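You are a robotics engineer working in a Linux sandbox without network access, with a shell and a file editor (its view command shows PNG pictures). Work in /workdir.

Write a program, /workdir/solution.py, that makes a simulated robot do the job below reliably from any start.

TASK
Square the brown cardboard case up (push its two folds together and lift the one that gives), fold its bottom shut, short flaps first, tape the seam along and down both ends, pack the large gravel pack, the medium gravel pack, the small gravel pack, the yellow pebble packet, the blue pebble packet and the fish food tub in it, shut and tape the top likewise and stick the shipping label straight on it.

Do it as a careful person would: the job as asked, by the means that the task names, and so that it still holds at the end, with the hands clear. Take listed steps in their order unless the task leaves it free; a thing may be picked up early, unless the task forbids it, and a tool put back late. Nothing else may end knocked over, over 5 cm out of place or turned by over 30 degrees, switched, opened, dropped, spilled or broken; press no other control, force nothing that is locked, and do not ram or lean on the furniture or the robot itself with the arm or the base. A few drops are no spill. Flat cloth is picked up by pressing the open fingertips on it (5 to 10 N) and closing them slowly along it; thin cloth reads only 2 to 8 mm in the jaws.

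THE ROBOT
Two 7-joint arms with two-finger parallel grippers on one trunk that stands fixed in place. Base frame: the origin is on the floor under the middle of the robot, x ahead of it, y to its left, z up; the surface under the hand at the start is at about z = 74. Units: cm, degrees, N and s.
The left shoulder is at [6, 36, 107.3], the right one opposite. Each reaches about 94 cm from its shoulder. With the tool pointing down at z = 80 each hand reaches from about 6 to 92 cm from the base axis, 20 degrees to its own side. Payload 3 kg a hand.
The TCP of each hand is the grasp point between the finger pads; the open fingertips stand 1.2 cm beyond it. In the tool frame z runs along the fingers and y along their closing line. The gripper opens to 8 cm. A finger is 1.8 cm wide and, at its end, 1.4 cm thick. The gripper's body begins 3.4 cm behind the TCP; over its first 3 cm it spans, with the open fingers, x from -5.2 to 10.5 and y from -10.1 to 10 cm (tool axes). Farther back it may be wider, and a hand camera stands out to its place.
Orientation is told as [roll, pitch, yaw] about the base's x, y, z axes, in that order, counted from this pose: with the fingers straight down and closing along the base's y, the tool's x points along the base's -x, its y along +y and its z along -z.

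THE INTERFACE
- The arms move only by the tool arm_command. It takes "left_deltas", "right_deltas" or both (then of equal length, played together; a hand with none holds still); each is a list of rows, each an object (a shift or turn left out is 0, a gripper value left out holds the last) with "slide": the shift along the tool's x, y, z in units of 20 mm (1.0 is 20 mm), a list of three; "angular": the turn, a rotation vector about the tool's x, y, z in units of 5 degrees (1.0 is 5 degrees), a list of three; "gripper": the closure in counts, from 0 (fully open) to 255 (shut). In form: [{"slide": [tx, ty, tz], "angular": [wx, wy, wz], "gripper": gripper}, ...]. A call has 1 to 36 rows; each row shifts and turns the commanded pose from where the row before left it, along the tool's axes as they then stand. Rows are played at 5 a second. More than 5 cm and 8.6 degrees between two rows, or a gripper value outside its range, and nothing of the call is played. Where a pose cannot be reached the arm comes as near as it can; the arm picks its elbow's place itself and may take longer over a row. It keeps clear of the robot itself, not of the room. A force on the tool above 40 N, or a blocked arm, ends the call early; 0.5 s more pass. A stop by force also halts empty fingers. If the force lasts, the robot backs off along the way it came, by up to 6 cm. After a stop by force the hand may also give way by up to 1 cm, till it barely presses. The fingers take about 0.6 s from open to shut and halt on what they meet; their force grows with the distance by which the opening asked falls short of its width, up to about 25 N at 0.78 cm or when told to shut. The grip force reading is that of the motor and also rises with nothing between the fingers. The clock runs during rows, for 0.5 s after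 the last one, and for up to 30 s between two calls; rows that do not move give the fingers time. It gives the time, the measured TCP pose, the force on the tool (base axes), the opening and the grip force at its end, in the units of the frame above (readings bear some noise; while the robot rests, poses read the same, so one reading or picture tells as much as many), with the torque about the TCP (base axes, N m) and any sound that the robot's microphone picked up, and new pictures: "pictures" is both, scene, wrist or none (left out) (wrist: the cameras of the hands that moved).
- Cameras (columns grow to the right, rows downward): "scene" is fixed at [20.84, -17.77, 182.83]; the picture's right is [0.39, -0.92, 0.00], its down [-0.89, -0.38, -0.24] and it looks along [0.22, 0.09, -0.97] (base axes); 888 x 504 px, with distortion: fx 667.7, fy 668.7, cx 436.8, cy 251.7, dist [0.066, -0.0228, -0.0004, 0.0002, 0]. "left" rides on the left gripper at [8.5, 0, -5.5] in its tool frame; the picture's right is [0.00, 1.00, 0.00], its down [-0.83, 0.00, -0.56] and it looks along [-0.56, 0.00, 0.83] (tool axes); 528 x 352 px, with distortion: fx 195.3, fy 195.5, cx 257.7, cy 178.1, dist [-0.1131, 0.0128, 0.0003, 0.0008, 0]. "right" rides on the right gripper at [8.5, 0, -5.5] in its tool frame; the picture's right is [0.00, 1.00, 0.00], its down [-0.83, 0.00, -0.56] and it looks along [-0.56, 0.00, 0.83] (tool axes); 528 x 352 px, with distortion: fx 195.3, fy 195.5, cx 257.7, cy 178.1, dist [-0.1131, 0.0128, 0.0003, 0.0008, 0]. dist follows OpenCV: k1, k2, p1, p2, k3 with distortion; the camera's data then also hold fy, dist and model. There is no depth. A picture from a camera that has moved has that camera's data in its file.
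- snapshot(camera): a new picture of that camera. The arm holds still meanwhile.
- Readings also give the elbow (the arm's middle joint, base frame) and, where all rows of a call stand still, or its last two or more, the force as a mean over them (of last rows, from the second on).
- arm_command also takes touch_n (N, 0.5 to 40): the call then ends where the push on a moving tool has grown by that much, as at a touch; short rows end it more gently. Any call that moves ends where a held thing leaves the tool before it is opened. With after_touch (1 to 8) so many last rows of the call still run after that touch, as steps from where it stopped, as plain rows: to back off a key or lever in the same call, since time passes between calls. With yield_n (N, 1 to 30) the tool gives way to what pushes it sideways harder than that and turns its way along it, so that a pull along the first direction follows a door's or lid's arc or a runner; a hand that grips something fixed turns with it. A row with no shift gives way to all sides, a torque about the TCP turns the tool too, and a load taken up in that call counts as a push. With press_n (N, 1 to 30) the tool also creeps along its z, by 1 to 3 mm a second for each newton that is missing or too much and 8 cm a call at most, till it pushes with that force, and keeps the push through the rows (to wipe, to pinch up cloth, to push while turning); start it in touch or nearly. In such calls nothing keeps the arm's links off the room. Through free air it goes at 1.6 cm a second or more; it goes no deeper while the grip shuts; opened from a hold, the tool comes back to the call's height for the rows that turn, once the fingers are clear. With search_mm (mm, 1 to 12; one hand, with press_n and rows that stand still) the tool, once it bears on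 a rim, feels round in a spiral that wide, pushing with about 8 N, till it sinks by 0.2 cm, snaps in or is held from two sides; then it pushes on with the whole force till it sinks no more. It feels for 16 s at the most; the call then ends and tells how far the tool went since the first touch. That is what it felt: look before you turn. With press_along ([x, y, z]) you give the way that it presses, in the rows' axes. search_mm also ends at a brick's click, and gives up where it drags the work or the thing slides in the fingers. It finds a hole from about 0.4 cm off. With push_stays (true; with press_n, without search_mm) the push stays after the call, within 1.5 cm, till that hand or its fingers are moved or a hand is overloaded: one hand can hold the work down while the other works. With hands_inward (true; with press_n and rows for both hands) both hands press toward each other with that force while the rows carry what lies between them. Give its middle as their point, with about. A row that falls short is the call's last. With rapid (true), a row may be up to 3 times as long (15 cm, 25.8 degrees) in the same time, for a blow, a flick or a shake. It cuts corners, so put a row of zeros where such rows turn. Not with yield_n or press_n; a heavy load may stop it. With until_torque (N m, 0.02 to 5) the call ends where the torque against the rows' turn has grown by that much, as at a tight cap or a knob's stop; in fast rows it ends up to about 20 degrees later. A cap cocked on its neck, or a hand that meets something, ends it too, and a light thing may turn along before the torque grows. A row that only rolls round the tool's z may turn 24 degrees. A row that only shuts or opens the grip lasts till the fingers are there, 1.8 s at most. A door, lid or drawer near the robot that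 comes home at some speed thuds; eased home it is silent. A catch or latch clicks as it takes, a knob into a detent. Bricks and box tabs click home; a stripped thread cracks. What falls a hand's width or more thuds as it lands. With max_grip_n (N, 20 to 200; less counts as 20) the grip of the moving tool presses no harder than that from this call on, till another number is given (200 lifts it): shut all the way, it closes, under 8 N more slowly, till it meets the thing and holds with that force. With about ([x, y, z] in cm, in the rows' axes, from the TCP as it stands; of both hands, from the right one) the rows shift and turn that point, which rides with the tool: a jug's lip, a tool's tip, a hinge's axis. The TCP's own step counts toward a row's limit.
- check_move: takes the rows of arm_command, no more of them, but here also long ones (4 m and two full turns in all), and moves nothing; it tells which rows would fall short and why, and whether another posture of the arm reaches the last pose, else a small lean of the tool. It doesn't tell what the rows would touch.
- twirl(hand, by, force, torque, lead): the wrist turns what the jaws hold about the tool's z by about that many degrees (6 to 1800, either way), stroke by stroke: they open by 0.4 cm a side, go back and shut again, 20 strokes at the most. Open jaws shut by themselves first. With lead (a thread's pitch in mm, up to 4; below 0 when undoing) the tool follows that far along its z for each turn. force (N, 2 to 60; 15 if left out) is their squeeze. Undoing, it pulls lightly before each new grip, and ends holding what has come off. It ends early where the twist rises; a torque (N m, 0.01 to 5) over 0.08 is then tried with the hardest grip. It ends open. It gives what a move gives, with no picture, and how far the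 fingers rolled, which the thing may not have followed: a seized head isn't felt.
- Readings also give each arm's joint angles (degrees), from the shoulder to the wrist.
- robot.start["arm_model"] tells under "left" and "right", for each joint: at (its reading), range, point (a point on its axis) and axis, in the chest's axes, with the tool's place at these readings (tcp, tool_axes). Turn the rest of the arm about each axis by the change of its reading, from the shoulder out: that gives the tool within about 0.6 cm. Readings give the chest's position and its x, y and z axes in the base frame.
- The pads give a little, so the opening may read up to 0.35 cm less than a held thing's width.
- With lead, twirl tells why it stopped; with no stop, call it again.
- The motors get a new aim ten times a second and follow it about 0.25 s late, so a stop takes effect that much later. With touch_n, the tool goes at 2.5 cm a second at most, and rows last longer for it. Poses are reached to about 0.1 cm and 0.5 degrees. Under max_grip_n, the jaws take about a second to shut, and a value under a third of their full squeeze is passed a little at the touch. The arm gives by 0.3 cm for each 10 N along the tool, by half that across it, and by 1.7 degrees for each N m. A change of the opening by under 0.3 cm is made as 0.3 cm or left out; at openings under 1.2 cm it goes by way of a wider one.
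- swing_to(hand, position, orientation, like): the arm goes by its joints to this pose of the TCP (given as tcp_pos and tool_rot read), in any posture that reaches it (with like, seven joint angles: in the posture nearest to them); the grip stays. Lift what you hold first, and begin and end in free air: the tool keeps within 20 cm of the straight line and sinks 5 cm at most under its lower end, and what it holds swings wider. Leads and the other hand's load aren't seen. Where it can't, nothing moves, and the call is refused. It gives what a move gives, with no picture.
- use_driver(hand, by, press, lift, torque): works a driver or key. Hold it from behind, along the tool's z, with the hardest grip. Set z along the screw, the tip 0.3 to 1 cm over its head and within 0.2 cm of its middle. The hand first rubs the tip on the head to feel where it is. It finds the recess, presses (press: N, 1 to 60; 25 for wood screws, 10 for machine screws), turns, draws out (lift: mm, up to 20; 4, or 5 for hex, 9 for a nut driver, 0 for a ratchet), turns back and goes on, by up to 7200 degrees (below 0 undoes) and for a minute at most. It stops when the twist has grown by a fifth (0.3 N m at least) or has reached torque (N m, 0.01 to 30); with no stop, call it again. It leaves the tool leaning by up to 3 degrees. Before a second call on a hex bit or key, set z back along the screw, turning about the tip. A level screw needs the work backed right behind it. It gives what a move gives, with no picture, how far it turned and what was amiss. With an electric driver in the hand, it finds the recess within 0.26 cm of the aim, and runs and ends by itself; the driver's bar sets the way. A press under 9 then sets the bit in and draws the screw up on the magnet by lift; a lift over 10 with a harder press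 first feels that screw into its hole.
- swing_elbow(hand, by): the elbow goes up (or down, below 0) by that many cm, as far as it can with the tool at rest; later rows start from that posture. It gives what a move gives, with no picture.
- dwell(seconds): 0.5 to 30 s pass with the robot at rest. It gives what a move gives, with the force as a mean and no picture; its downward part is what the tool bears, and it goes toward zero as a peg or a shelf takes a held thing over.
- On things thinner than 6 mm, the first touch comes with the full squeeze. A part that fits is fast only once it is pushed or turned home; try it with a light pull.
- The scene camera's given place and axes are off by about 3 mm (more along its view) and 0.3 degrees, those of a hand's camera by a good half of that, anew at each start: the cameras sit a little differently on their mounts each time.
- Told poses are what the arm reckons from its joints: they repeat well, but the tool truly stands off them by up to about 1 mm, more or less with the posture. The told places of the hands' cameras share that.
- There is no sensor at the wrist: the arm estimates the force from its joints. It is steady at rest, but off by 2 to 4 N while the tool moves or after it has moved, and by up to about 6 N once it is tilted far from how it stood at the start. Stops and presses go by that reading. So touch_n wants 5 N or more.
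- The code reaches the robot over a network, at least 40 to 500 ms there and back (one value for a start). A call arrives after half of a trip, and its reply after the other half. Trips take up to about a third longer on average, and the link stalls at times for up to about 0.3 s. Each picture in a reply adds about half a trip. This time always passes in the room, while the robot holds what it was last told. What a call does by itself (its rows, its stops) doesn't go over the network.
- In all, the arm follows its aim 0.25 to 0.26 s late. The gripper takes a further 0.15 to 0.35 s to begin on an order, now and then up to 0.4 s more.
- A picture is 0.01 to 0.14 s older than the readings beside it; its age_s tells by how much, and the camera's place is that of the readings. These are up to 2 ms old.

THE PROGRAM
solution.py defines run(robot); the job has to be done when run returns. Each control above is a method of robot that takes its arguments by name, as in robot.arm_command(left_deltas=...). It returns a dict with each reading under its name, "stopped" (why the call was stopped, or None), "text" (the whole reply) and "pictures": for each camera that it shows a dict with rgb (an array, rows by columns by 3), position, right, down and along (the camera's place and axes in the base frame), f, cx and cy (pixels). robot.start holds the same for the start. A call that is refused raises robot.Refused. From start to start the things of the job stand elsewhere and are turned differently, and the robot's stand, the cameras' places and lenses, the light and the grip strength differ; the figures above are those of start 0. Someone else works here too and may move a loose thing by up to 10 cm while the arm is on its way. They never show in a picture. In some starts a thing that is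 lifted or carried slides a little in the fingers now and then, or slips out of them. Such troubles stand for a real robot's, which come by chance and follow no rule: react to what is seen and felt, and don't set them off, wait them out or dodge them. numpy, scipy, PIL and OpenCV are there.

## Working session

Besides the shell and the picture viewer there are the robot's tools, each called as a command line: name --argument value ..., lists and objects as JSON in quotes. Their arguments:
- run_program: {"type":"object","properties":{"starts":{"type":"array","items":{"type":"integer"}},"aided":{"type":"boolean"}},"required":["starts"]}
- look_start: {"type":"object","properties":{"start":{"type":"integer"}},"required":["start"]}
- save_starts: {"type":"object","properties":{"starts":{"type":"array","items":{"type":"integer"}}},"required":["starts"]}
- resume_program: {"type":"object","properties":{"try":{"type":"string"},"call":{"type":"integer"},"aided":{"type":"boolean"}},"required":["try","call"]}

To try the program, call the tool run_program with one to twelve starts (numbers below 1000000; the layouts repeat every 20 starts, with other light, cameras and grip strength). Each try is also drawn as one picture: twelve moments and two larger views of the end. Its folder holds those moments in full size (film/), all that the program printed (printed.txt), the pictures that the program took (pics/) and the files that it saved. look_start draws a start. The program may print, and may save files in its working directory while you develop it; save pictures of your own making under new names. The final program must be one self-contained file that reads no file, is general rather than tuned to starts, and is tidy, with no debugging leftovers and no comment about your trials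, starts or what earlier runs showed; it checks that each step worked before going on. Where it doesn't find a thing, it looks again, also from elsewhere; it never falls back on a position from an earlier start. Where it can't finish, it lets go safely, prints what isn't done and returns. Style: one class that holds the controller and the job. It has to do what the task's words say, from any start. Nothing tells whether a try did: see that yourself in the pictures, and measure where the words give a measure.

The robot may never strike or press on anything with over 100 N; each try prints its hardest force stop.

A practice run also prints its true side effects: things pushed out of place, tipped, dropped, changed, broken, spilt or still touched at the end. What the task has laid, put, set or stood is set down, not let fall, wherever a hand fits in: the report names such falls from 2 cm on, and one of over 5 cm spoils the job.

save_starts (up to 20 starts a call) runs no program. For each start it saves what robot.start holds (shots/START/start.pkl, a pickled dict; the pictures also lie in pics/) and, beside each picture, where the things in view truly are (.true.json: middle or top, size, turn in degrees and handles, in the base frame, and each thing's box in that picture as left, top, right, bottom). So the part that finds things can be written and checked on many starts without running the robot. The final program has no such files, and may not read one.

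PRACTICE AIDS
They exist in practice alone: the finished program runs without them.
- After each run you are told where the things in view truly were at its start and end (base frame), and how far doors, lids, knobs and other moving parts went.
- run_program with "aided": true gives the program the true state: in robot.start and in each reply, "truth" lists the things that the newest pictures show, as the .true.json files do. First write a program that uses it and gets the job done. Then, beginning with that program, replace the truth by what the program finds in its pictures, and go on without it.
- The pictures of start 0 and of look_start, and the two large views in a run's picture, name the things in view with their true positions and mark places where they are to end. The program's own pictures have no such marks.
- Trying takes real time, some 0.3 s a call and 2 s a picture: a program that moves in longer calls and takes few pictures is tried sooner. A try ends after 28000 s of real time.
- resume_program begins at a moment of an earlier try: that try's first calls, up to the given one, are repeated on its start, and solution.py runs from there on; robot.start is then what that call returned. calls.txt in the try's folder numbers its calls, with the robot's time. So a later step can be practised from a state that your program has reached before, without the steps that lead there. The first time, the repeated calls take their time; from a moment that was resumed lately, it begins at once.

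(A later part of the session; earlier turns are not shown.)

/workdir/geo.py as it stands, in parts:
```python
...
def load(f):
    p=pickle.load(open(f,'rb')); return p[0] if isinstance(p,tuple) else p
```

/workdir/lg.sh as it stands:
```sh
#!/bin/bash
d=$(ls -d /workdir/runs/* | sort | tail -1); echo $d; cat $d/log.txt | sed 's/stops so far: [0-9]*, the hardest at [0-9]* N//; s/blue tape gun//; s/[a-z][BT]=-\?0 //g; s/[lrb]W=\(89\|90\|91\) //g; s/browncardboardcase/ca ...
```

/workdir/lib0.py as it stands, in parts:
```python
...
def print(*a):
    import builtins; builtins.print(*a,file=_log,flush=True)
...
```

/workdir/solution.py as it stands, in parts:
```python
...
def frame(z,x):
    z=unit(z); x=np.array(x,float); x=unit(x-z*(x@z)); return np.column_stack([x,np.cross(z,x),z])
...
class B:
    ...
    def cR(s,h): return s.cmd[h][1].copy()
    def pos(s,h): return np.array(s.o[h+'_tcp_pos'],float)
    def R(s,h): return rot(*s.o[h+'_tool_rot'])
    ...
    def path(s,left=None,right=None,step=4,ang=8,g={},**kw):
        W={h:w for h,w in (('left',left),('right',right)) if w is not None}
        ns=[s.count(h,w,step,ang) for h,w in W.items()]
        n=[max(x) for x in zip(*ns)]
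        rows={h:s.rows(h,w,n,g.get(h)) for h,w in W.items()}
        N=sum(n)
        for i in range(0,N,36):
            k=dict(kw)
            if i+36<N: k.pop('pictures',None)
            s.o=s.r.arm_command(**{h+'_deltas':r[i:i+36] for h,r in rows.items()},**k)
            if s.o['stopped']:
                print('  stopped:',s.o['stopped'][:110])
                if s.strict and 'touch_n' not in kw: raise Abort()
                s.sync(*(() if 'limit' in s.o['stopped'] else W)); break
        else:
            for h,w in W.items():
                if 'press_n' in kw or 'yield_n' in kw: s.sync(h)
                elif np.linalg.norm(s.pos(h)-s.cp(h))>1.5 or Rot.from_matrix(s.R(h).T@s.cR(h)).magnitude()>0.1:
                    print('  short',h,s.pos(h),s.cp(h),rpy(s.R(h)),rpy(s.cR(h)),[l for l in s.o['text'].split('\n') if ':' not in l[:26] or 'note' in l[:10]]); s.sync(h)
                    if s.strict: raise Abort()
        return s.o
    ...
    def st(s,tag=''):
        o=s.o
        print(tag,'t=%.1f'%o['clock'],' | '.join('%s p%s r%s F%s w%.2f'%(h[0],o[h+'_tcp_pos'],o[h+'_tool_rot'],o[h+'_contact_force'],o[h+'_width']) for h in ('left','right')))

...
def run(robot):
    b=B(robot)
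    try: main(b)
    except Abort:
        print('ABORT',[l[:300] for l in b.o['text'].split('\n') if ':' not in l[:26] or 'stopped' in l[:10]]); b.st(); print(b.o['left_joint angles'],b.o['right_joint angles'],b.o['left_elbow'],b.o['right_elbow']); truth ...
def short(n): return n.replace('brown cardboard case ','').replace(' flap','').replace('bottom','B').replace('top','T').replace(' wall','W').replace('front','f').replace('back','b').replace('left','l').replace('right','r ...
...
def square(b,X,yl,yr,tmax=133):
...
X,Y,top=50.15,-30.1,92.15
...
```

```bash
cd /workdir; cat geo.py kin.py; cat shots/0/pics/*scene*.true.json | head -c 6000; ls shots/0/pics; ls runs | tail -15
```

```text
import numpy as np, cv2, pickle
def K(p): return np.array([[p['f'],0,p['cx']],[0,p['fy'],p['cy']],[0,0,1.]])
def C(p): return np.column_stack([p['right'],p['down'],p['along']])
def proj(p,X):
    X=np.asarray(X,float); Y=(X.reshape(-1,3)-p['position'])@C(p)
    x=Y[:,0]/Y[:,2]; y=Y[:,1]/Y[:,2]; r2=x*x+y*y; k1,k2,p1,p2,k3=p['dist']
    d=1+k1*r2+k2*r2*r2+k3*r2**3
    u=x*d+2*p1*x*y+p2*(r2+2*x*x); v=y*d+p1*(r2+2*y*y)+2*p2*x*y
    o=np.column_stack([p['f']*u+p['cx'],p['fy']*v+p['cy']]); o[(Y[:,2]<0.1)|(r2>6)]=-1e4
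    return o.reshape(X.shape[:-1]+(2,))
def ortho(p,o,a,b,ra,rb,res=0.05):
    A,Bv=np.meshgrid(np.arange(ra[0],ra[1],res),np.arange(rb[0],rb[1],res))
    X=np.asarray(o,float)+A[...,None]*np.asarray(a,float)+Bv[...,None]*np.asarray(b,float)
    uv=proj(p,X).astype(np.float32)
    return cv2.remap(p['rgb'],uv[...,0],uv[...,1],cv2.INTER_CUBIC)[:,:,::-1].copy()
def grid(im,ra,rb,res,step=1):
    for a in np.arange(np.ceil(ra[0]),ra[1],step):
        x=int((a-ra[0])/res); cv2.line(im,(x,0),(x,8),(0,255,0),1)
        for b in np.arange(np.ceil(rb[0]),rb[1],step): cv2.circle(im,(x,int((b-rb[0])/res)),1,(0,255,0),-1)
        if a%2==0: cv2.putText(im,'%d'%a,(x-6,20),0,0.4,(0,255,255),1)
    for b in np.arange(np.ceil(rb[0]),rb[1],step):
        if b%2==0: cv2.putText(im,'%d'%b,(0,int((b-rb[0])/res)+4),0,0.4,(0,255,255),1)
    return im
def load(f):
    p=pickle.load(open(f,'rb')); return p[0] if isinstance(p,tuple) else p
import numpy as np, pickle, math
from scipy.spatial.transform import Rotation as Rot
_d=pickle.load(open('/workdir/shots/0/start.pkl','rb'))
class Arm:
    def __init__(s,h):
        m=_d['arm_model'][h]; s.at=np.array(m['at']); s.lim=np.array(m['range']); s.P=np.array(m['point'])+[0,0,107.29]
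        s.A=np.array(m['axis']); s.A/=np.linalg.norm(s.A,axis=1)[:,None]; s.t=np.array(m['tcp'])+[0,0,107.29]; s.T=np.array(m['tool_axes']).T
        s.Kx=[np.array([[0,-a[2],a[1]],[a[2],0,-a[0]],[-a[1],a[0],0]]) for a in s.A]
    def fk(s,q):
        R=np.eye(3); t=np.zeros(3); P=np.zeros((7,3)); A=np.zeros((7,3)); d=np.radians(q-s.at)
        for i in range(7):
            P[i]=R@s.P[i]+t; A[i]=R@s.A[i]; K=s.Kx[i]
            Ri=np.eye(3)+math.sin(d[i])*K+(1-math.cos(d[i]))*K@K
            t=t+R@(s.P[i]-Ri@s.P[i]); R=R@Ri
        return R@s.t+t,R@s.T,P,A
    def ik(s,p,R,q,it=60,center=0.0):
        q=np.array(q,float); mid=s.lim.mean(1); half=(s.lim[:,1]-s.lim[:,0])/2
        for k in range(it):
            p0,R0,P,A=s.fk(q); e=np.r_[(p-p0)/30,Rot.from_matrix(R@R0.T).as_rotvec()]
            n=np.linalg.norm(e)
            if n<2e-3 and (k>3 or not center): return q,True
            J=np.vstack([np.cross(A,p0-P).T/30,A.T]); Ji=J.T@np.linalg.inv(J@J.T+1e-3*np.eye(6))
            dq=Ji@(e*min(1,0.4/n))
            if center and k<it-15:
                u=(q-mid)/half; dq+=(np.eye(7)-Ji@J)@(-center*u**7)
            q=np.clip(q+np.degrees(dq),s.lim[:,0],s.lim[:,1])
        return q,n<5e-3
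    def margin(s,q): return min((q-s.lim[:,0]).min(),(s.lim[:,1]-q).min())
    def sols(s,p,R,n=30,seed=0):
        r=np.random.default_rng(seed); out=[]
        for _ in range(n):
            q,ok=s.ik(p,R,r.uniform(s.lim[:,0]*.8+s.lim[:,1]*.2,s.lim[:,0]*.2+s.lim[:,1]*.8),center=0.2)
            if ok: out.append(q)
        return out
    def track(s,poses,q,center=0.3):
        Q=[]
        for p,R in poses:
            q1,ok=s.ik(p,R,q,it=40,center=center)
            if not ok or (Q and np.abs(q1-q).max()>35): return Q,False
            q=q1; Q.append(q)
        return Q,True
ARM={h:Arm(h) for h in ('left','right')}
{"time_s": 0.0, "things": [{"name": "large gravel pack", "centre": [37.7, 2.0, 76.3], "size": [10.8, 5.4, 3.9], "yaw": -92.0, "tilt": 0, "foot_top_z": [74.4, 78.3], "box": [330, 243, 401, 296]}, {"name": "brown cardboard case inside", "top": [44.5, -20.0, 82.3], "size": [22.8, 14.8], "yaw": -90.0}, {"name": "medium gravel pack", "centre": [46.0, 2.0, 76.0], "size": [9.2, 5.0, 3.3], "yaw": -89.0, "tilt": 0, "foot_top_z": [74.4, 77.7], "box": [358, 204, 416, 248]}, {"name": "small gravel pack", "centre": [54.3, 2.0, 75.8], "size": [7.0, 4.4, 2.8], "yaw": -86.0, "tilt": 0, "foot_top_z": [74.4, 77.2], "box": [402, 166, 430, 200]}, {"name": "yellow pebble packet", "centre": [37.7, 12.7, 75.7], "size": [7.6, 4.7, 2.6], "yaw": -88.0, "tilt": 0, "foot_top_z": [74.4, 77.0], "box": [290, 228, 333, 265]}, {"name": "blue pebble packet", "centre": [46.0, 12.7, 75.7], "size": [7.6, 4.7, 2.6], "yaw": -93.0, "tilt": 0, "foot_top_z": [74.4, 77.0], "box": [304, 183, 354, 222]}, {"name": "fish food tub", "centre": [54.3, 12.7, 76.3], "size": [4.8, 4.8, 3.8], "yaw": -90.0, "tilt": 0, "foot_top_z": [74.4, 78.2]}, {"name": "shipping label", "centre": [66.5, -55.0, 81.5], "size":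 [6.4, 9.6, 0.0], "yaw": -90.0, "tilt": 0, "foot_top_z": [81.4, 81.6]}, {"name": "brown cardboard case back wall", "centre": [49.0, -36.0, 75.0], "moves": "turns", "axis": [-1.0, 0.0, 0.0], "pivot": [49.0, -48.0, 74.9], "now": 178.0, "shut_open": [90.0, 0.0], "box": [527, 242, 677, 357]}, {"name": "brown cardboard case back bottom flap", "centre": [40.0, -36.0, 75.0], "handles": [[36.7, -39.9, 75.0]], "moves": "turns", "axis": [0.0, -1.0, 0.0], "pivot": [44.0, -36.0, 75.0], "now": 0.0, "shut_open": [90.0, 0.0], "box": [512, 298, 669, 378]}, {"name": "brown cardboard case back top flap", "centre": [58.0, -36.0, 75.0], "handles": [[61.3, -36.0, 75.0]], "moves": "turns", "axis": [0.0, 1.0, 0.0], "pivot": [54.0, -36.0, 75.0], "now": 0.0, "shut_open": [90.0, 0.0], "box": [551, 200, 610, 260]}, {"name": "order tray", "centre": [46.0, 6.5, 74.6], "size": [22.0, 26.0, 1.2], "yaw": -90.0, "tilt": 0, "foot_top_z": [74.0, 75.2], "box": [280, 134, 451, 311]}, {"name": "brown cardboard case front bottom flap", "centre": [40.0, -20.0, 74.1], "handles": [[36.7, -16.1, 74.1]], "moves": "turns", "axis": [0.0, 1.0, 0.0], "pivot": [44.0, -20.0, 74.1], "now": 0.0, "shut_open": [90.0, 0.0], "box": [420, 297, 555, 363]}, {"name": "brown cardboard case front top flap", "centre": [58.0, -20.0, 74.1], "handles": [[61.3, -20.0, 74.1]], "moves": "turns", "axis": [0.0, -1.0, 0.0], "pivot": [54.0, -20.0, 74.1], "now": 0.0, "shut_open": [90.0, 0.0], "box": [480, 167, 568, 244]}, {"name": "brown cardboard case left bottom flap", "centre": [40.3, -16.0, 74.8], "handles": [[37.1, -18.6, 74.9]], "moves": "turns", "axis": [0.0, -1.0, 0.03], "pivot": [44.3, -16.0, 74.8], "now": 0.0, "shut_open": [90.0, 0.0], "box": [421, 260, 527, 341]}, {"name": "brown cardboard case left wall", "centre": [49.0, -16.0, 74.8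], "moves": "turns", "axis": [-1.0, 0.0, 0.0], "pivot": [49.0, -24.0, 74.9], "now": 2.0, "shut_open": [90.0, 0.0], "box": [438, 209, 549, 296]}]}000_left.json
000_left.png
000_left.true.json
000_right.json
000_right.png
000_right.true.json
000_scene.json
000_scene.png
000_scene.true.json
030_start0
031_start0
032_start0
033_start0
034_start0
035_start0
036_start0
037_start0
038_start0
039_start0
040_start0
041_start0
042_start0
043_start0
044_start0
```

View /workdir/start0/pics/000_scene.png

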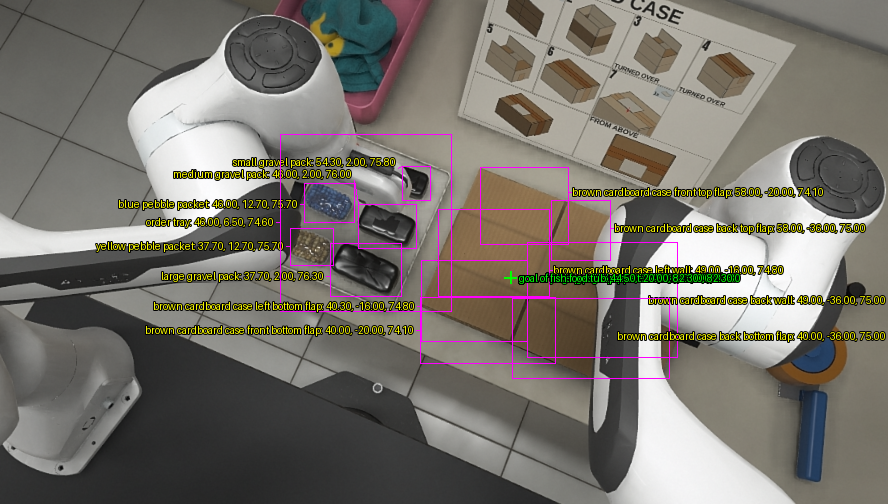

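```bash
cd /workdir; cat > tmp/tab.py <<'E'
import json,glob,numpy as np,pickle
L={}
for n in range(20):
    T={}
    for f in glob.glob(f'shots/{n}/pics/*.true.json'):
        for t in json.load(open(f))['things']: T[t['name']]=t
    L[n]=T
    def g(k):
        t=T.get(k)
        return '(%5.1f %5.1f %4.0f)'%(t['centre'][0],t['centre'][1],t['yaw']) if t else ' '*18
    i=T.get('brown cardboard case inside')
    print(n,'in',i and (i['top'],i['yaw']),'tray',g('order tray'),'lab',g('shipping label'),'gun',g('blue tape gun'))
names=sorted({k for T in L.values() for k in T})
for k in names:
    print(k,{(tuple(T[k].get('size',())),tuple(T[k].get('foot_top_z',()))) for T in L.values() if k in T})
E
python3 tmp/tab.py | cut -c1-200; grep -n "^20\|^25\|^30\|^4[05]\|^5\|^6\|^7\|^8\|^9\|^1[0-3]" runs/031_start0/log.txt | cut -c1-170 | head -30
```

```text
0 in ([44.5, -20.0, 82.3], -90.0) tray ( 46.0   6.5  -90) lab ( 66.5 -55.0  -90) gun                   
1 in ([40.1, -13.3, 82.3], -95.0) tray ( 41.7  22.9    6) lab ( 63.6 -49.3  -88) gun                   
2 in ([40.9, -11.1, 82.3], -75.0) tray ( 49.5  27.4   91) lab ( 71.5 -45.0  -90) gun                   
3 in ([41.5, -19.5, 82.3], -81.0) tray ( 43.2  12.6 -178) lab ( 66.9 -50.0  -90) gun                   
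4 in ([46.9, -10.9, 82.3], -77.0) tray ( 50.3  17.6  -93) lab ( 72.0 -44.7  -89) gun                   
5 in ([49.0, -16.5, 82.3], -78.0) tray ( 53.6  12.9  -89) lab ( 76.5 -50.0  -90) gun                   
6 in ([59.5, -10.0, 82.3], -90.0) tray ( 58.2  22.8    4) lab ( 81.5 -45.0  -90) gun                   
7 in ([38.1, -11.3, 82.3], -90.0) tray ( 44.7  17.2  -88) lab ( 69.5 -44.8  -90) gun                   
8 in ([59.5, -10.0, 82.3], -90.0) tray ( 59.8  28.0  -94) lab ( 81.5 -45.0  -90) gun                   
9 in ([58.1, -9.3, 82.3], -89.0) tray ( 61.0  16.5  -90) lab ( 81.5 -45.0  -90) gun                   
10 in ([44.5, -10.0, 82.3], -90.0) tray ( 46.0  16.5  -90) lab ( 66.5 -45.0  -90) gun                   
11 in ([44.5, -10.0, 82.3], -90.0) tray ( 43.4  25.2  -90) lab ( 66.5 -45.0  -90) gun                   
12 in ([36.8, -5.7, 82.3], -101.0) tray                    lab ( 63.4 -44.9  -89) gun                   
13 in ([50.5, -7.2, 82.3], -92.0) tray ( 49.3  18.9  -94) lab ( 74.5 -44.9  -89) gun                   
14 in ([37.6, -8.6, 82.3], -83.0) tray                    lab ( 64.8 -44.0  -91) gun                   
15 in ([34.5, -24.3, 82.3], -92.0) tray                    lab ( 61.5 -55.0  -90) gun                   
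16 in ([44.6, -12.4, 82.3], -78.0) tray ( 50.9  18.6  -89) lab ( 71.5 -45.0  -90) gun                   
17 in ([39.5, -10.0, 82.3], -90.0) tray ( 41.0  16.5  -90) lab ( 61.5 -45.0  -90) gun                   
18 in ([39.5, -10.0, 82.3], -90.0) tray ( 41.0  16.5  -90) lab ( 61.5 -45.0  -90) gun                   
19 in ([39.5, -10.0, 82.3], -90.0) tray                    lab ( 61.5 -45.0  -90) gun                   
blue pebble packet {((7.6, 4.7, 2.6), (74.4, 77.0))}
brown cardboard case {((24.0, 10.0, 0.3), (74.0, 74.3))}
brown cardboard case back bottom flap {((), ())}
brown cardboard case back top flap {((), ())}
brown cardboard case back wall {((), ())}
brown cardboard case front bottom flap {((), ())}
brown cardboard case front top flap {((), ())}
brown cardboard case inside {((22.8, 14.8), ())}
brown cardboard case left bottom flap {((), ())}
brown cardboard case left top flap {((), ())}
brown cardboard case left wall {((), ())}
brown cardboard case right top flap {((), ())}
brown cardboard case right wall {((), ())}
cardboard case leaflet {((42.0, 19.3, 26.5), (74.0, 100.5))}
fish food tub {((4.8, 4.8, 3.8), (74.4, 78.2))}
label feeder {((12.0, 11.8, 7.5), (74.0, 81.5))}
large gravel pack {((10.8, 5.4, 3.9), (74.4, 78.3))}
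medium gravel pack {((9.2, 5.0, 3.3), (74.4, 77.7))}
order tray {((22.0, 26.0, 1.2), (74.0, 75.2))}
pink washing tub {((29.5, 22.2, 7.0), (74.0, 81.0))}
shipping label {((6.4, 9.6, 0.0), (81.4, 81.6))}
small gravel pack {((7.0, 4.4, 2.8), (74.4, 77.2))}
teal t-shirt {((), ())}
yellow pebble packet {((7.6, 4.7, 2.6), (74.4, 77.0))}
```

```bash
cd /workdir; for d in runs/01[6-9]* runs/02[0-3]*; do echo $d $(wc -l < $d/log.txt); done; cat runs/022_start0/log.txt | sed 's/[a-z][BT]=-\?0 //g; s/browncardboardcase/case/g' | cut -c1-170 | head -30; cat runs/018_start0/log.txt | sed 's/[a-z][BT]=-\?0 //g; s/browncardboardcase/case/g' | cut -c1-170 | head -24
```

```text
runs/016_start0 59
runs/017_start0 34
runs/018_start0 29
runs/019_start0 55
runs/020_start0 12
runs/021_start0 15
runs/022_start0 56
runs/023_start0 27
  stopped: stopped in row 11 (right hand): the force on the tool changed by as much as was asked; the commanded pose now 
 l [49.  -5.8 75.4] F[-1.  1.  0.] | r [ 49.  -42.9  76. ] F[ 1. -1.  0.] bW=178 lW=2 
 l [49.1 -6.  75.4] F[-3. 11.  4.] | r [ 49.  -42.9  76.1] F[  1. -11.   0.] bW=178 lW=2 
pre 1.3198673250353892
10 l [49.1 -6.  75.4] F[ 0. 17.  5.] | r [ 49.1 -42.9  78.4] F[  1. -13.  -1.] bW=178 lW=2 
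20 l [49.2 -6.8 75.3] F[-2. 16.  3.] | r [ 49.1 -42.9  81.1] F[  1. -13.   3.] bW=160 lW=20 
25 l [49.2 -7.4 75.4] F[-0. 14.  4.] | r [ 49.1 -43.2  82.3] F[  1. -10.   3.] bW=156 lW=24 
30 l [49.  -8.3 75.3] F[-2.  6.  1.] | r [ 49.1 -43.2  83.3] F[ 1. -5.  1.] bW=149 lW=31 
40 l [49.  -9.9 76.3] F[-2.  6. -1.] | r [ 49.  -43.8  85.1] F[ 1. -4.  2.] bW=139 lW=41 
50 l [ 49.  -12.3  77.2] F[-2. 13. -6.] | r [ 49.1 -44.   87.5] F[  1. -11.  10.] bW=125 lW=55 
60 l [ 49.1 -14.6  78. ] F[ -3.  15. -10.] | r [ 49.2 -44.   89.5] F[ -1. -11.  16.] bW=112 lW=68 
70 l [ 49.2 -16.6  79.6] F[-4. 22. -4.] | r [ 49.3 -44.1  91. ] F[  0. -12.  25.] bW=100 lW=80 
  short right [ 49.35 -44.39  92.  ] [ 49.   -43.88  90.43] [17.2 -0.7 -0.1] [15.  0.  0.] ["left joints allow a turn about the tool's z of: [200.0, -250.0]", "right join
80 l [ 49.4 -18.5  80.9] F[-5. 28. -2.] | r [ 49.4 -44.4  92. ] F[  1. -10.  31.] bW=90 lW=90 
  stopped: stopped in row 2 (right hand): the force on the tool passed its limit at 49 N (the readings are from after the
90 l [ 49.5 -18.5  80.7] F[-3.  2. -0.] | r [ 49.5 -44.3  92. ] F[ 2. -2.  2.] bW=91 lW=89 
  stopped: stopped in row 6 (right hand): the force on the tool passed its limit at 47 N (the readings are from after the
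100 l [ 49.3 -18.5  81.1] F[-3.  2.  2.] | r [ 49.4 -42.1  92.6] F[ 2. -2.  2.] bW=82 lW=98 
  stopped: stopped in row 7 (right hand): the force on the tool passed its limit at 44 N (the readings are from after the
107 l [ 49.2 -17.6  82. ] F[-3.  2.  3.] | r [ 49.5 -39.8  92.4] F[ 1. -2.  5.] bW=90 lW=90 
off l [ 44.1   7.  101.9] F[-1.  0. -0.] | r [ 49.6 -39.7  92.4] F[ 0. -1.  5.] bW=90 lW=90 
  stopped: stopped in row 5 (right hand): the force on the tool passed its limit at 51 N (the readings are from after the
133 l [ 44.1   7.  101.8] F[ 0. -1. -1.] | r [ 49.6 -38.2  92. ] F[ 1. -0.  0.] bW=119 lW=61 
back l [ 44.1   7.  101.9] F[-1. -0.  1.] | r [ 49.  -43.5  91.2] F[1. 0. 1.] bW=144 
 l [ 44.1   7.  101.8] F[-2. -0.  0.] | r [ 49.  -46.5  98.1] F[ 0. -1.  0.] bW=144 lW=36 
   s1 bW=144 rW=36 ('case', [49.8, -23.5, 74.1], -91.0, 0) ('inside', [45.4, -23.4, 82.3], -91.0, None) ('bluetapegun', [49.0, -67.0, 76.9], 10.0, 0)
at l [ 49.4 -21.4  84.5] F[-4.  2.  4.] | r [ 49.5 -51.5  84.6] F[2. 0. 4.] bW=151 lW=29 rW=29 ([49.8, -23.5, 74.1], -91.0, 0)
  stopped: stopped in row 5 (right hand): the force on the tool changed by as much as was asked; the commanded pose now l
touch l [ 49.5 -21.8  84.5] F[-3.  1.  2.] | r [ 49.6 -51.1  84.6] F[3. 1. 3.] bW=152 lW=28 rW=28 ([49.9, -23.4, 74.1], -92.0, 0)
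gap 0.9902917678788441
  stopped: stopped in row 16 (left hand): the force on the tool passed its limit at 54 N (the readings are from after the
on l [ 49.2 -22.   79.5] F[-3.  6.  6.] | r [ 49.1 -49.1  88.5] F[ 0. -4.  3.] bW=120 lW=60 ([49.1, -32.7, 74.1], -90.0, 0)
70 l [ 49.2 -20.9  79.6] F[-3.  5.  8.] | r [ 49.2 -46.4  89.8] F[ 0. -7.  5.] bW=109 lW=71 ([49.1, -32.8, 74.1], -90.0, 0)
80 l [ 49.2 -20.   79.5] F[-3.  3.  8.] | r [ 49.1 -43.8  90.6] F[ 0. -5.  6.] bW=98 lW=82 ([49.1, -33.1, 74.1], -90.0, 0)
90 l [ 49.1 -19.4  79.5] F[-3. -2.  7.] | r [ 49.1 -41.2  90.7] F[ 1. -3.  4.] bW=85 lW=95 ([49.1, -33.7, 74.1], -90.0, 0)
100 l [ 49.1 -18.6  79.5] F[-2. -2.  7.] | r [ 49.2 -38.8  90.4] F[ 1. -3.  1.] bW=74 lW=106 ([49.1, -33.9, 74.2], -90.0, 0)
110 l [ 49.2 -17.4  79.6] F[-3.  5. 10.] | r [ 49.2 -36.7  89.7] F[-0. -9.  2.] bW=66 lW=114 ([49.2, -33.6, 74.3], -90.0, 1)
120 l [ 49.1 -10.6  81.4] F[-4.  0.  2.] | r [ 49.1 -34.3  88.5] F[ 1. -1.  2.] bW=58 lW=122 ([49.1, -33.0, 74.1], -90.0, 0)
130 l [44.2  9.4 99.9] F[-0. -0.  1.] | r [ 49.1 -32.5  87. ] F[ 0. -1.  2.] bW=50 lW=130 ([49.1, -32.5, 74.1], -90.0, 0)
140 l [44.2  9.4 99.9] F[-0. -0.  1.] | r [ 49.2 -31.6  86. ] F[ -4. -11.  25.] bW=45 lW=135 ([49.3, -32.3, 74.1], -90.0, 0)
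  stopped: stopped in row 3 (right hand): the force on the tool passed its limit at 53 N (the readings are from after the
150 l [44.2  9.4 99.9] F[-2. -1.  0.] | r [ 49.4 -31.4  86.1] F[-0.  1.  7.] bW=45 lW=135 ([49.4, -32.0, 74.1], -90.0, 0)
   s1 bW=45 lW=135 rW=135 ('inside', [44.9, -32.0, 82.3], -90.0, None) ('case', [49.4, -32.0, 74.1], -90.0, 0)
  stopped: stopped in row 4 (right hand): the force on the tool passed its limit at 51 N (the readings are from after the
140 l [44.2  9.5 99.9] F[-1.  0.  0.] | r [ 49.5 -31.3  86. ] F[1. 2. 6.] bW=45 rW=135 ([49.4, -31.9, 74.1], -90.0, 0)
130 l [44.2  9.4 99.9] F[-0. -1.  1.] | r [ 49.  -32.5  87.2] F[1. 0. 0.] bW=51 rW=129 ([49.1, -32.2, 74.1], -90.0, 0)
120 l [44.2  9.4 99.9] F[-1. -1.  2.] | r [ 49.  -34.3  88.8] F[ 2. -0.  0.] bW=62 rW=118 ([49.1, -32.2, 74.1], -90.0, 0)
110 l [44.2  9.4 99.9] F[-1. -1.  2.] | r [ 49.  -36.4  90. ] F[2. 0. 0.] bW=72 rW=108 ([49.1, -32.1, 74.1], -90.0, 0)
100 l [44.2  9.4 99.9] F[-1. -1.  2.] | r [ 49.  -38.8  90.7] F[2. 1. 0.] bW=82 rW=98 ([49.1, -32.1, 74.1], -90.0, 0)
 l [44.2  9.4 99.9] F[ 0. -1.  1.] | r [ 49.  -40.3  92.2] F[ 1.  1. -1.] bW=88 rW=92 ([49.1, -32.1, 74.1], -90.0, 0)
 l [44.2  9.4 99.9] F[-0. -1.  1.] | r [ 49.  -43.3  98.2] F[ 0.  0. -1.] bW=92 rW=88 ([49.1, -32.1, 74.1], -90.0, 0)
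   s2 bW=92 rW=88 ('case', [49.1, -32.1, 74.1], -90.0, 0) ('inside', [44.6, -32.2, 82.3], -90.0, None)
      bB [40.1, -32.6, 90.4] [0.0, -1.0, 0.0] [44.1, -32.6, 90.5]
      bT [58.2, -32.5, 90.4] [0.0, 1.0, 0.0] [54.1, -32.5, 90.5]
```

```bash
cd /workdir; grep -n "roll(" e1[0-9].py runs/031_start0/*.py 2>/dev/null | head; ls runs/031_start0 | head -20; cat runs/031_start0/log.txt | sed 's/[a-z][BT]=-\?0 //g; s/browncardboardcase/case/g' | cut -c1-190 | head -24; cat tmp/k5.py | head -40
```

```text
e10.py:30:def roll(b,c,c1,psi0=-45,turn=90,name='r'):
e10.py:58:    roll(b,c,V(46,-30,87))
e12.py:6:    roll(b,c,V(52,-30,87),(0,2.2))
runs/031_start0/solution.py:147:def roll(b,c,c1,off,psi0=-45,turn=90,zm=90.8):
runs/031_start0/solution.py:186:    roll(b,c,V(50,-30,87),(0,4))
calls.txt
film
film.png
log.txt
pics
printed.txt
s2.png
s2_left.pkl
s2_right.pkl
s2_scene.pkl
solution.py
at l [ 49.3 -18.8  85.9] F[-3.  1.  2.] | r [ 49.3 -48.9  86. ] F[2. 1. 3.] bW=92 lW=88 rW=88 ([49.1, -33.6, 74.1], -90.0, 0)
  stopped: stopped in row 8 (left hand): the force on the tool changed by as much as was asked; the commanded pose now li
touch l [ 49.4 -19.8  85.9] F[-2.  2.  4.] | r [ 49.3 -47.9  86. ] F[ 2. -1.  2.] bW=91 lW=89 rW=89 ([49.1, -33.6, 74.2], -90.0, 0)
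gap 0.03136817959684457
squeeze l [ 49.5 -19.9  86. ] F[-3. 12.  2.] | r [ 49.3 -47.8  86.1] F[  2. -10.   1.] bW=91 lW=89 rW=89 ([49.2, -33.6, 74.2], -90.0, 0)
lift l [ 50.4 -16.   94.6] F[-4. 11.  3.] | r [ 50.3 -43.9  94.6] F[  1. -11.   1.] bW=91 lW=89 rW=89 ([50.1, -29.7, 82.8], -90.0, 0)
turn l [ 52.2 -16.   93.9] F[-4. 11.  3.] | r [ 52.2 -43.9  93.9] F[  1. -10.   3.] bW=91 lW=89 rW=89 ([46.2, -29.7, 83.7], -90.0, 29)
turn l [ 53.6 -16.   92.5] F[-3. 11.  3.] | r [ 53.4 -43.9  92.6] F[ -0. -10.   1.] bW=91 lW=89 rW=89 ([43.3, -29.7, 86.6], -91.0, 59)
turn l [ 53.9 -16.1  90.6] F[-3. 11.  2.] | r [ 53.8 -44.   90.7] F[ -0. -10.   2.] bW=90 lW=90 rW=90 ([42.0, -29.8, 90.4], -91.0, 88)
low l [ 53.9 -16.   87.5] F[-4. 12.  4.] | r [ 53.8 -43.9  87.6] F[ 0. -9.  2.] bW=90 lW=90 rW=90 ([42.1, -29.7, 87.3], -91.0, 88)
down l [ 54.  -16.   86.8] F[-1. 11.  9.] | r [ 53.8 -43.9  86.8] F[-1. -9.  9.] bW=90 lW=90 rW=90 ([42.1, -29.8, 87.0], -91.0, 90)
free l [ 53.6 -15.4  86.9] F[-3.  0.  4.] | r [ 53.8 -44.7  86.8] F[-1.  2.  2.] bW=91 lW=89 rW=89 ([42.0, -29.8, 87.0], -90.0, 90)
away l [ 53.7 -10.  100.8] F[-3. -0.  2.] | r [ 53.7 -50.  100.8] F[-0.  1.  1.] lW=89 rW=89 ([42.0, -29.8, 87.0], -90.0, 90)
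   s2 lW=89 rW=89 ('case', [42.0, -29.8, 87.0], -90.0, 90) ('inside', [50.1, -29.8, 91.5], -90.0, None)
      bB [58.3, -30.0, 96.1] [0.0, -1.0, 0.0] [58.3, -30.0, 92.0]
      fB [42.0, -29.8, 96.1] [0.0, 1.0, 0.0] [42.0, -29.8, 92.0]
      lB [50.2, -17.7, 95.7] [1.0, -0.02, 0.0] [50.2, -17.7, 91.7]
      lT [50.2, -17.7, 78.3] [-1.0, 0.02, 0.0] [50.2, -17.7, 82.4]
      lW [50.2, -17.7, 87.0] [0.0, 0.0, 1.0] [58.2, -18.0, 87.0]
      rB [50.1, -42.1, 95.7] [-1.0, 0.02, 0.0] [50.1, -42.1, 91.7]
      rW [50.1, -42.1, 87.0] [0.0, 0.0, 1.0] [42.1, -41.8, 87.0]
import sys; sys.path.insert(0,'/workdir'); sys.path.insert(0,'/workdir/tmp')
from k1 import *
S=np.array([6,-36,107.3])
def d(p,R):
    F=p-20.7*R[:,2]; v=S-F; a=v@R[:,2]; r=np.linalg.norm(v-a*R[:,2]); return math.hypot(r-8.8,a)
for cx in (48,52.8):
 for cy in (-26,-29,-32,-35):
  for az in (-95,-90,-85,-80):
    s=np.array([math.cos(math.radians(az)),math.sin(math.radians(az)),0]); out=[]
    for top in (92.15,84.15):
        C=np.array([cx,cy,top]); Z=np.array([0,0,1.])
        out+=[d(*gun(C-14.5*s+0*Z,az,f,21,-4.8)) for f in (100,110,118)]+[d(*gun(C+13.5*s+h*Z,az,f,21,-4.8)) for f,h in ((28,1),(28,-5),(90,7))]
    print(cx,cy,az,np.round(out,1).tolist())
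```

```bash
mkdir -p /workdir/src; cd /workdir/src
cat > a_head.py <<'E'
"""Make up a cardboard case, pack it, tape it and label it with a two-armed robot.

Units are cm, degrees, N and s. A pose is a pair (position, rotation matrix of the tool).
A site is (x, y, yaw): a frame that lies on the table top.
"""
import math

import cv2
import numpy as np
from scipy.optimize import least_squares
from scipy.spatial.transform import Rotation

TABLE = 74.0
DOWN = np.diag([-1.0, 1.0, -1.0])   # the tool with its fingers straight down
SIDES = (('left', 1), ('right', -1))
OPEN, SHUT = 0, 255
TIP = 1.2                           # the fingertips' distance beyond the TCP


class Trouble(Exception):
    """A step of the job did not work."""


def vec(*a):
    return np.array(a, float)


def unit(v):
    return np.asarray(v, float) / np.linalg.norm(v)


def sin(a):
    return math.sin(math.radians(a))


def cos(a):
    return math.cos(math.radians(a))


def tan(a):
    return math.tan(math.radians(a))


def rx(a):
    return np.array([[1, 0, 0], [0, cos(a), -sin(a)], [0, sin(a), cos(a)]])


def ry(a):
    return np.array([[cos(a), 0, sin(a)], [0, 1, 0], [-sin(a), 0, cos(a)]])


def rz(a):
    return np.array([[cos(a), -sin(a), 0], [sin(a), cos(a), 0], [0, 0, 1]])


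def ramp(t, a, b):
    return min(1.0, max(0.0, (t - a) / (b - a)))


def wrap(a, period=360):
    return (a + period / 2) % period - period / 2


def angle_between(a, b):
    return math.degrees(Rotation.from_matrix(a.T @ b).magnitude())


def world(site, p):
    """A point given in a site's frame, in the base frame."""
    return vec(site[0], site[1], TABLE) + rz(site[2]) @ np.asarray(p, float)


def local(site, p):
    return rz(-site[2]) @ (np.asarray(p, float) - vec(site[0], site[1], TABLE))


def tool_at(site, p, rot, point=(0, 0, 0)):
    """The pose that puts a point of the tool at p, with p and rot given in a site's frame."""
    return world(site, np.asarray(p, float) - rot @ np.asarray(point, float)), rz(site[2]) @ rot


def moved(pose, *shift):
    return pose[0] + vec(*shift), pose[1]

E
cat > b_ctrl.py <<'E'

class Packer:
    HOME = {'left': (vec(36, 22, 112), DOWN), 'right': (vec(36, -50, 112), DOWN)}
    EASY = [0, -15, 0, 135, 0, 60, 0]   # a posture far from all joint limits

    def __init__(self, robot):
        self.robot = robot
        self.reply = robot.start
        self.aim = {}
        self.adopt('left', 'right')

    # ---- controller ----

    def pose(self, hand):
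        turn = Rotation.from_euler('xyz', self.reply[hand + '_tool_rot'], degrees=True).as_matrix()
        return vec(*self.reply[hand + '_tcp_pos']), turn @ DOWN

    def force(self, hand):
        return vec(*self.reply[hand + '_contact_force'])

    def width(self, hand):
        return self.reply[hand + '_width']

    def adopt(self, *hands):
        """Take the measured pose as the commanded one, as the robot does after a stop."""
        for hand in hands:
            self.aim[hand] = self.pose(hand)

    def rows(self, ways, step, turn, grips):
        """Cut the hands' ways into equal numbers of rows."""
        rows = {hand: [] for hand in ways}
        for poses in zip(*ways.values()):
            legs = dict(zip(ways, poses))
            n = max(max(1, math.ceil(np.linalg.norm(p - self.aim[hand][0]) / step),
                        math.ceil(angle_between(self.aim[hand][1], rot) / turn))
                    for hand, (p, rot) in legs.items())
            for hand, (p, rot) in legs.items():
                p0, now = self.aim[hand]
                spin = Rotation.from_matrix(now.T @ rot).as_rotvec() / n
                for _ in range(n):
                    row = {'slide': (now.T @ (p - p0) / n / 2).tolist(),
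                           'angular': (np.degrees(spin) / 5).tolist()}
                    if grips.get(hand) is not None:
                        row['gripper'] = int(grips[hand])
                    rows[hand].append(row)
                    now = now @ Rotation.from_rotvec(spin).as_matrix()
                self.aim[hand] = (np.array(p, float), now)
        return rows

    def move(self, ways, step=4.0, turn=8.0, grips=None, **options):
        """Lead the hands through lists of poses. Tells whether a touch ended the move."""
        rows = self.rows(ways, step, turn, grips or {})
        count = len(next(iter(rows.values())))
        for i in range(0, count, 36):
            self.reply = self.robot.arm_command(
                **{hand + '_deltas': r[i:i + 36] for hand, r in rows.items()}, **options)
            why = self.reply['stopped']
            if why:
                if 'touch_n' in options and 'as was asked' in why:
                    self.adopt(*ways)
                    return True
                self.adopt(*(('left', 'right') if 'limit' in why else ways))
                raise Trouble(why.split(';')[0])
        for hand in ways:
            (p, rot), (p1, rot1) = self.pose(hand), self.aim[hand]
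            if 'press_n' in options or 'yield_n' in options:
                self.adopt(hand)
            elif np.linalg.norm(p - p1) > 1.6 or angle_between(rot, rot1) > 6:
                self.adopt(hand)
                raise Trouble('the %s hand fell short of its aim' % hand)
        return False

    def go(self, hand, *poses, grip=None, **options):
        return self.move({hand: list(poses)}, grips={hand: grip}, **options)

    def both(self, *pairs, grip=None, **options):
        """Lead both hands through pairs of poses (left, right)."""
        return self.move({'left': [p[0] for p in pairs], 'right': [p[1] for p in pairs]},
                         grips={'left': grip, 'right': grip}, **options)

    def shift(self, hand, *by, **options):
        return self.go(hand, moved(self.aim[hand], *by), **options)

    def grip(self, hand, closure, **options):
        self.reply = self.robot.arm_command(**{hand + '_deltas': [{'gripper': int(closure)}] * 3}, **options)
        return self.width(hand)

    def swing(self, hand, pose, like=None):
        angles = Rotation.from_matrix(pose[1] @ DOWN.T).as_euler('xyz', degrees=True)
        self.reply = self.robot.swing_to(hand=hand, position=pose[0].tolist(), orientation=angles.tolist(),
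                                         like=[float(q) for q in like or self.EASY])
        self.adopt(hand)
        if self.reply['stopped']:
            raise Trouble(self.reply['stopped'].split(';')[0])

    def wait(self, seconds):
        self.reply = self.robot.dwell(seconds=seconds)

E
cat > d_square.py <<'E'
    # ---- squaring the case ----

    def square_up(self, fold, slide, hold=16):
        """Push the folds together and lift the right one, while the left hand slides the case
        to the right. Then bend the walls past square, so that they spring back to square.
        fold is the site of the left fold's middle."""
        def vee(y, z, lean):
            return tool_at(fold, (0, y, z), rx(lean) @ DOWN, (0, -4, TIP))

        def stop(y, lean=0.0, z=0.15):
            return tool_at(fold, (0, y, z + 1.8 * sin(lean)), rx(-lean) @ rz(-90) @ DOWN, (-0.9, 0, TIP))

        self.both((stop(0.7, z=12), vee(-41.2, 12, 8)), grip=OPEN)
        self.both((stop(0.7), vee(-41.2, 0.32, 8)), step=1.5)
        if not self.go('right', vee(-36.5, 0.32, 8), touch_n=8, step=0.3):
            raise Trouble('the folds of the case were not felt')
        left = 0.1
        right = local(fold, self.aim['right'][0] + self.aim['right'][1] @ vec(0, -4, TIP))[1] + 0.4
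        preload = right - (left - 40)
        self.both((stop(left), vee(right, 0.32, 8)), step=0.3)

        def foot(t):
            return left - slide * min(1.0, (1 - cos(t)) / (1 - cos(80)))

        def follower(t):
            return stop(foot(t), 30 * ramp(t, 38, 78))

        def lifter(t, press=0.0):
            lean = 8 + 7 * ramp(t, 15, 40)
            depth = 0.55 + (8 * sin(lean) - 0.8) * ramp(t, 10, 40)
            y = foot(t) - 24 - 16 * cos(t) + preload * (1 - ramp(t, 20, 40)) - 0.15 * ramp(t, 60, 80)
            y += depth * (tan(lean) if t < 90 - lean else cos(t) / sin(t))
            return vee(y, 0.3 + 16 * sin(t) - depth - press, lean)

        for angles in ((4, 6, 8, 10, 12, 14, 17, 20), (25, 30, 35, 40), (45, 50, 55, 60), (65, 70, 75, 80)):
            self.both(*[(follower(t), lifter(t)) for t in angles], step=0.7)
        self.go('right', lifter(82, 0.75), step=0.3)
        self.go('left', stop(foot(80) + 2, 30, 1), stop(foot(80) + 4, 10, 10), stop(foot(80) + 18, 0, 24), step=2)
        for angles in ((86, 90), (95, 100), (105, 110), (115, 120), (125, 129, 133)):
            self.go('right', *[lifter(t, 0.75 - 0.7 * ramp(t, 92, 112)) for t in angles], step=0.7)
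        self.wait(hold)
        self.go('right', *[lifter(t, -0.4) for t in (125, 120, 115, 110, 105, 100, 95, 90, 85)], step=0.7)
        self.go('right', moved(self.aim['right'], 0, -1, 1.5), moved(self.aim['right'], 0, -3, 8), step=1.5)

E
cat > dev.py <<'E'

import sys, pickle, os, builtins
_log = open('log.txt', 'w')
def print(*a): builtins.print(*a, file=_log, flush=True)
np.set_printoptions(precision=2, suppress=True, linewidth=200)
def short(n):
    for a, b in (('brown cardboard case ', ''), ('brown cardboard ', ''), (' flap', ''), ('bottom', 'B'), ('top', 'T'), (' wall', 'W'), ('front', 'f'), ('back', 'b'), ('left', 'l'), ('right', 'r'), (' gravel pack', ''), (' pebble packet', ''), ('fish food ', ''), ('blue tape ', ''), ('shipping ', ''), ('order ', ''), (' ', '')): n = n.replace(a, b)
    return n
def f1(v): return '(' + ' '.join('%.1f' % x for x in v) + ')'
def f0(v): return '(' + ' '.join('%.0f' % (x + 0.0) for x in v).replace('-0', '0') + ')'
class Dev(Packer):
    verbose = True
    show = ('case',)
    def T(self, o=None): return {short(t['name']): t for t in (o or self.reply).get('truth') or []}
    def state(self, T):
        s = ' '.join('%s=%.0f' % (k, t['now']) for k, t in sorted(T.items()) if 'now' in t and abs(t['now']) > 0.6 and not (k == 'bW' and ('lW' in T or 'rW' in T)) and not (k == 'rW' and 'lW' in T))
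        for k in self.show:
            if k in T: s += ' %s%s y%.0f t%s' % (k, f1(T[k].get('centre') or T[k]['top']), T[k]['yaw'], T[k].get('tilt'))
        return s
    def where(self):
        f = sys._getframe(2)
        while f.f_code.co_name in ('go', 'both', 'shift', 'move', 'grip', 'swing', 'wait'): f = f.f_back
        return '%s:%d' % (f.f_code.co_name[:9], f.f_lineno)
    def note(self, hands, extra=''):
        if not self.verbose: return
        o = self.reply
        heard = [l for l in o['text'].split('\n') if l.startswith('heard')]
        print(self.where(), *['%s%s F%s' % (h[0].upper(), f1(o[h + '_tcp_pos']), f0(o[h + '_contact_force'])) + (' w%.2f' % o[h + '_width'] if 0.05 < o[h + '_width'] < 7.9 else '') for h in hands], self.state(self.T()), extra, *heard)
    def move(self, ways, *a, **k):
        try: r = super().move(ways, *a, **k)
        except Trouble as e:
            v, self.verbose = self.verbose, True
            self.note(('left', 'right'), 'TROUBLE ' + str(e)[:150]); self.verbose = v
            print('    q', f0(self.reply['left_joint angles']), f0(self.reply['right_joint angles']), [l[:200] for l in self.reply['text'].split('\n') if l.startswith(('note', 'short', 'the'))])
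            raise
        self.note(ways, 'touch' if r else ''); return r
    def grip(self, hand, *a, **k):
        r = super().grip(hand, *a, **k); self.note((hand,)); return r
    def truth(self, name=None, cams=('scene', 'left', 'right')):
        T = {}; ims = []
        for c in cams:
            o = self.robot.snapshot(camera=c); p = o['pictures'][c]; T.update(self.T(o))
            ims.append(cv2.resize(p['rgb'], (620, 352), interpolation=cv2.INTER_AREA) if c == 'scene' else p['rgb'])
            if name: pickle.dump((p, o.get('truth')), open(name + '_' + c + '.pkl', 'wb'))
        if name: cv2.imwrite(name + '.png', np.hstack(ims)[:, :, ::-1])
        print('  truth', name, 't=%.0f' % o['clock'], self.state(T))
        return T
    def true_flat(self, T):
        t = T['inside']; yaw = wrap(t['yaw'] + 90); c = vec(*t['top'][:2], 0) + rz(yaw) @ vec(4.5, 12, 0)
        return c[0], c[1], yaw
def run(robot):
    b = Dev(robot)
    try: main(b)
    except Trouble as e:
        print('ABORT', e); b.truth('abort')
E
cat > x1.py <<'E'
def main(b):
    T = b.T(); fold = b.true_flat(T); print('fold', f1(fold))
    b.square_up(fold, 13)
    b.truth('s1', ('scene', 'right'))
E
cat > /workdir/mk.sh <<'E'
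#!/bin/bash
# mk.sh x1.py : dev build
cd /workdir/src; cat [a-j]_*.py dev.py "$@" > /workdir/solution.py; python3 -c "import ast;ast.parse(open('/workdir/solution.py').read())"
E
cat > /workdir/lg.sh <<'E'
#!/bin/bash
# lg.sh nruns nlines width [grep]
for d in $(ls -d /workdir/runs/* | sort | tail -${1:-1}); do echo "== $(basename $d)"; grep -E "${4:-.}" $d/log.txt | tail -${2:-60} | cut -c1-${3:-200}; tail -4 $d/printed.txt 2>/dev/null | cut -c1-200; done
E
/workdir/mk.sh x1.py
```

```text
(no output)
```

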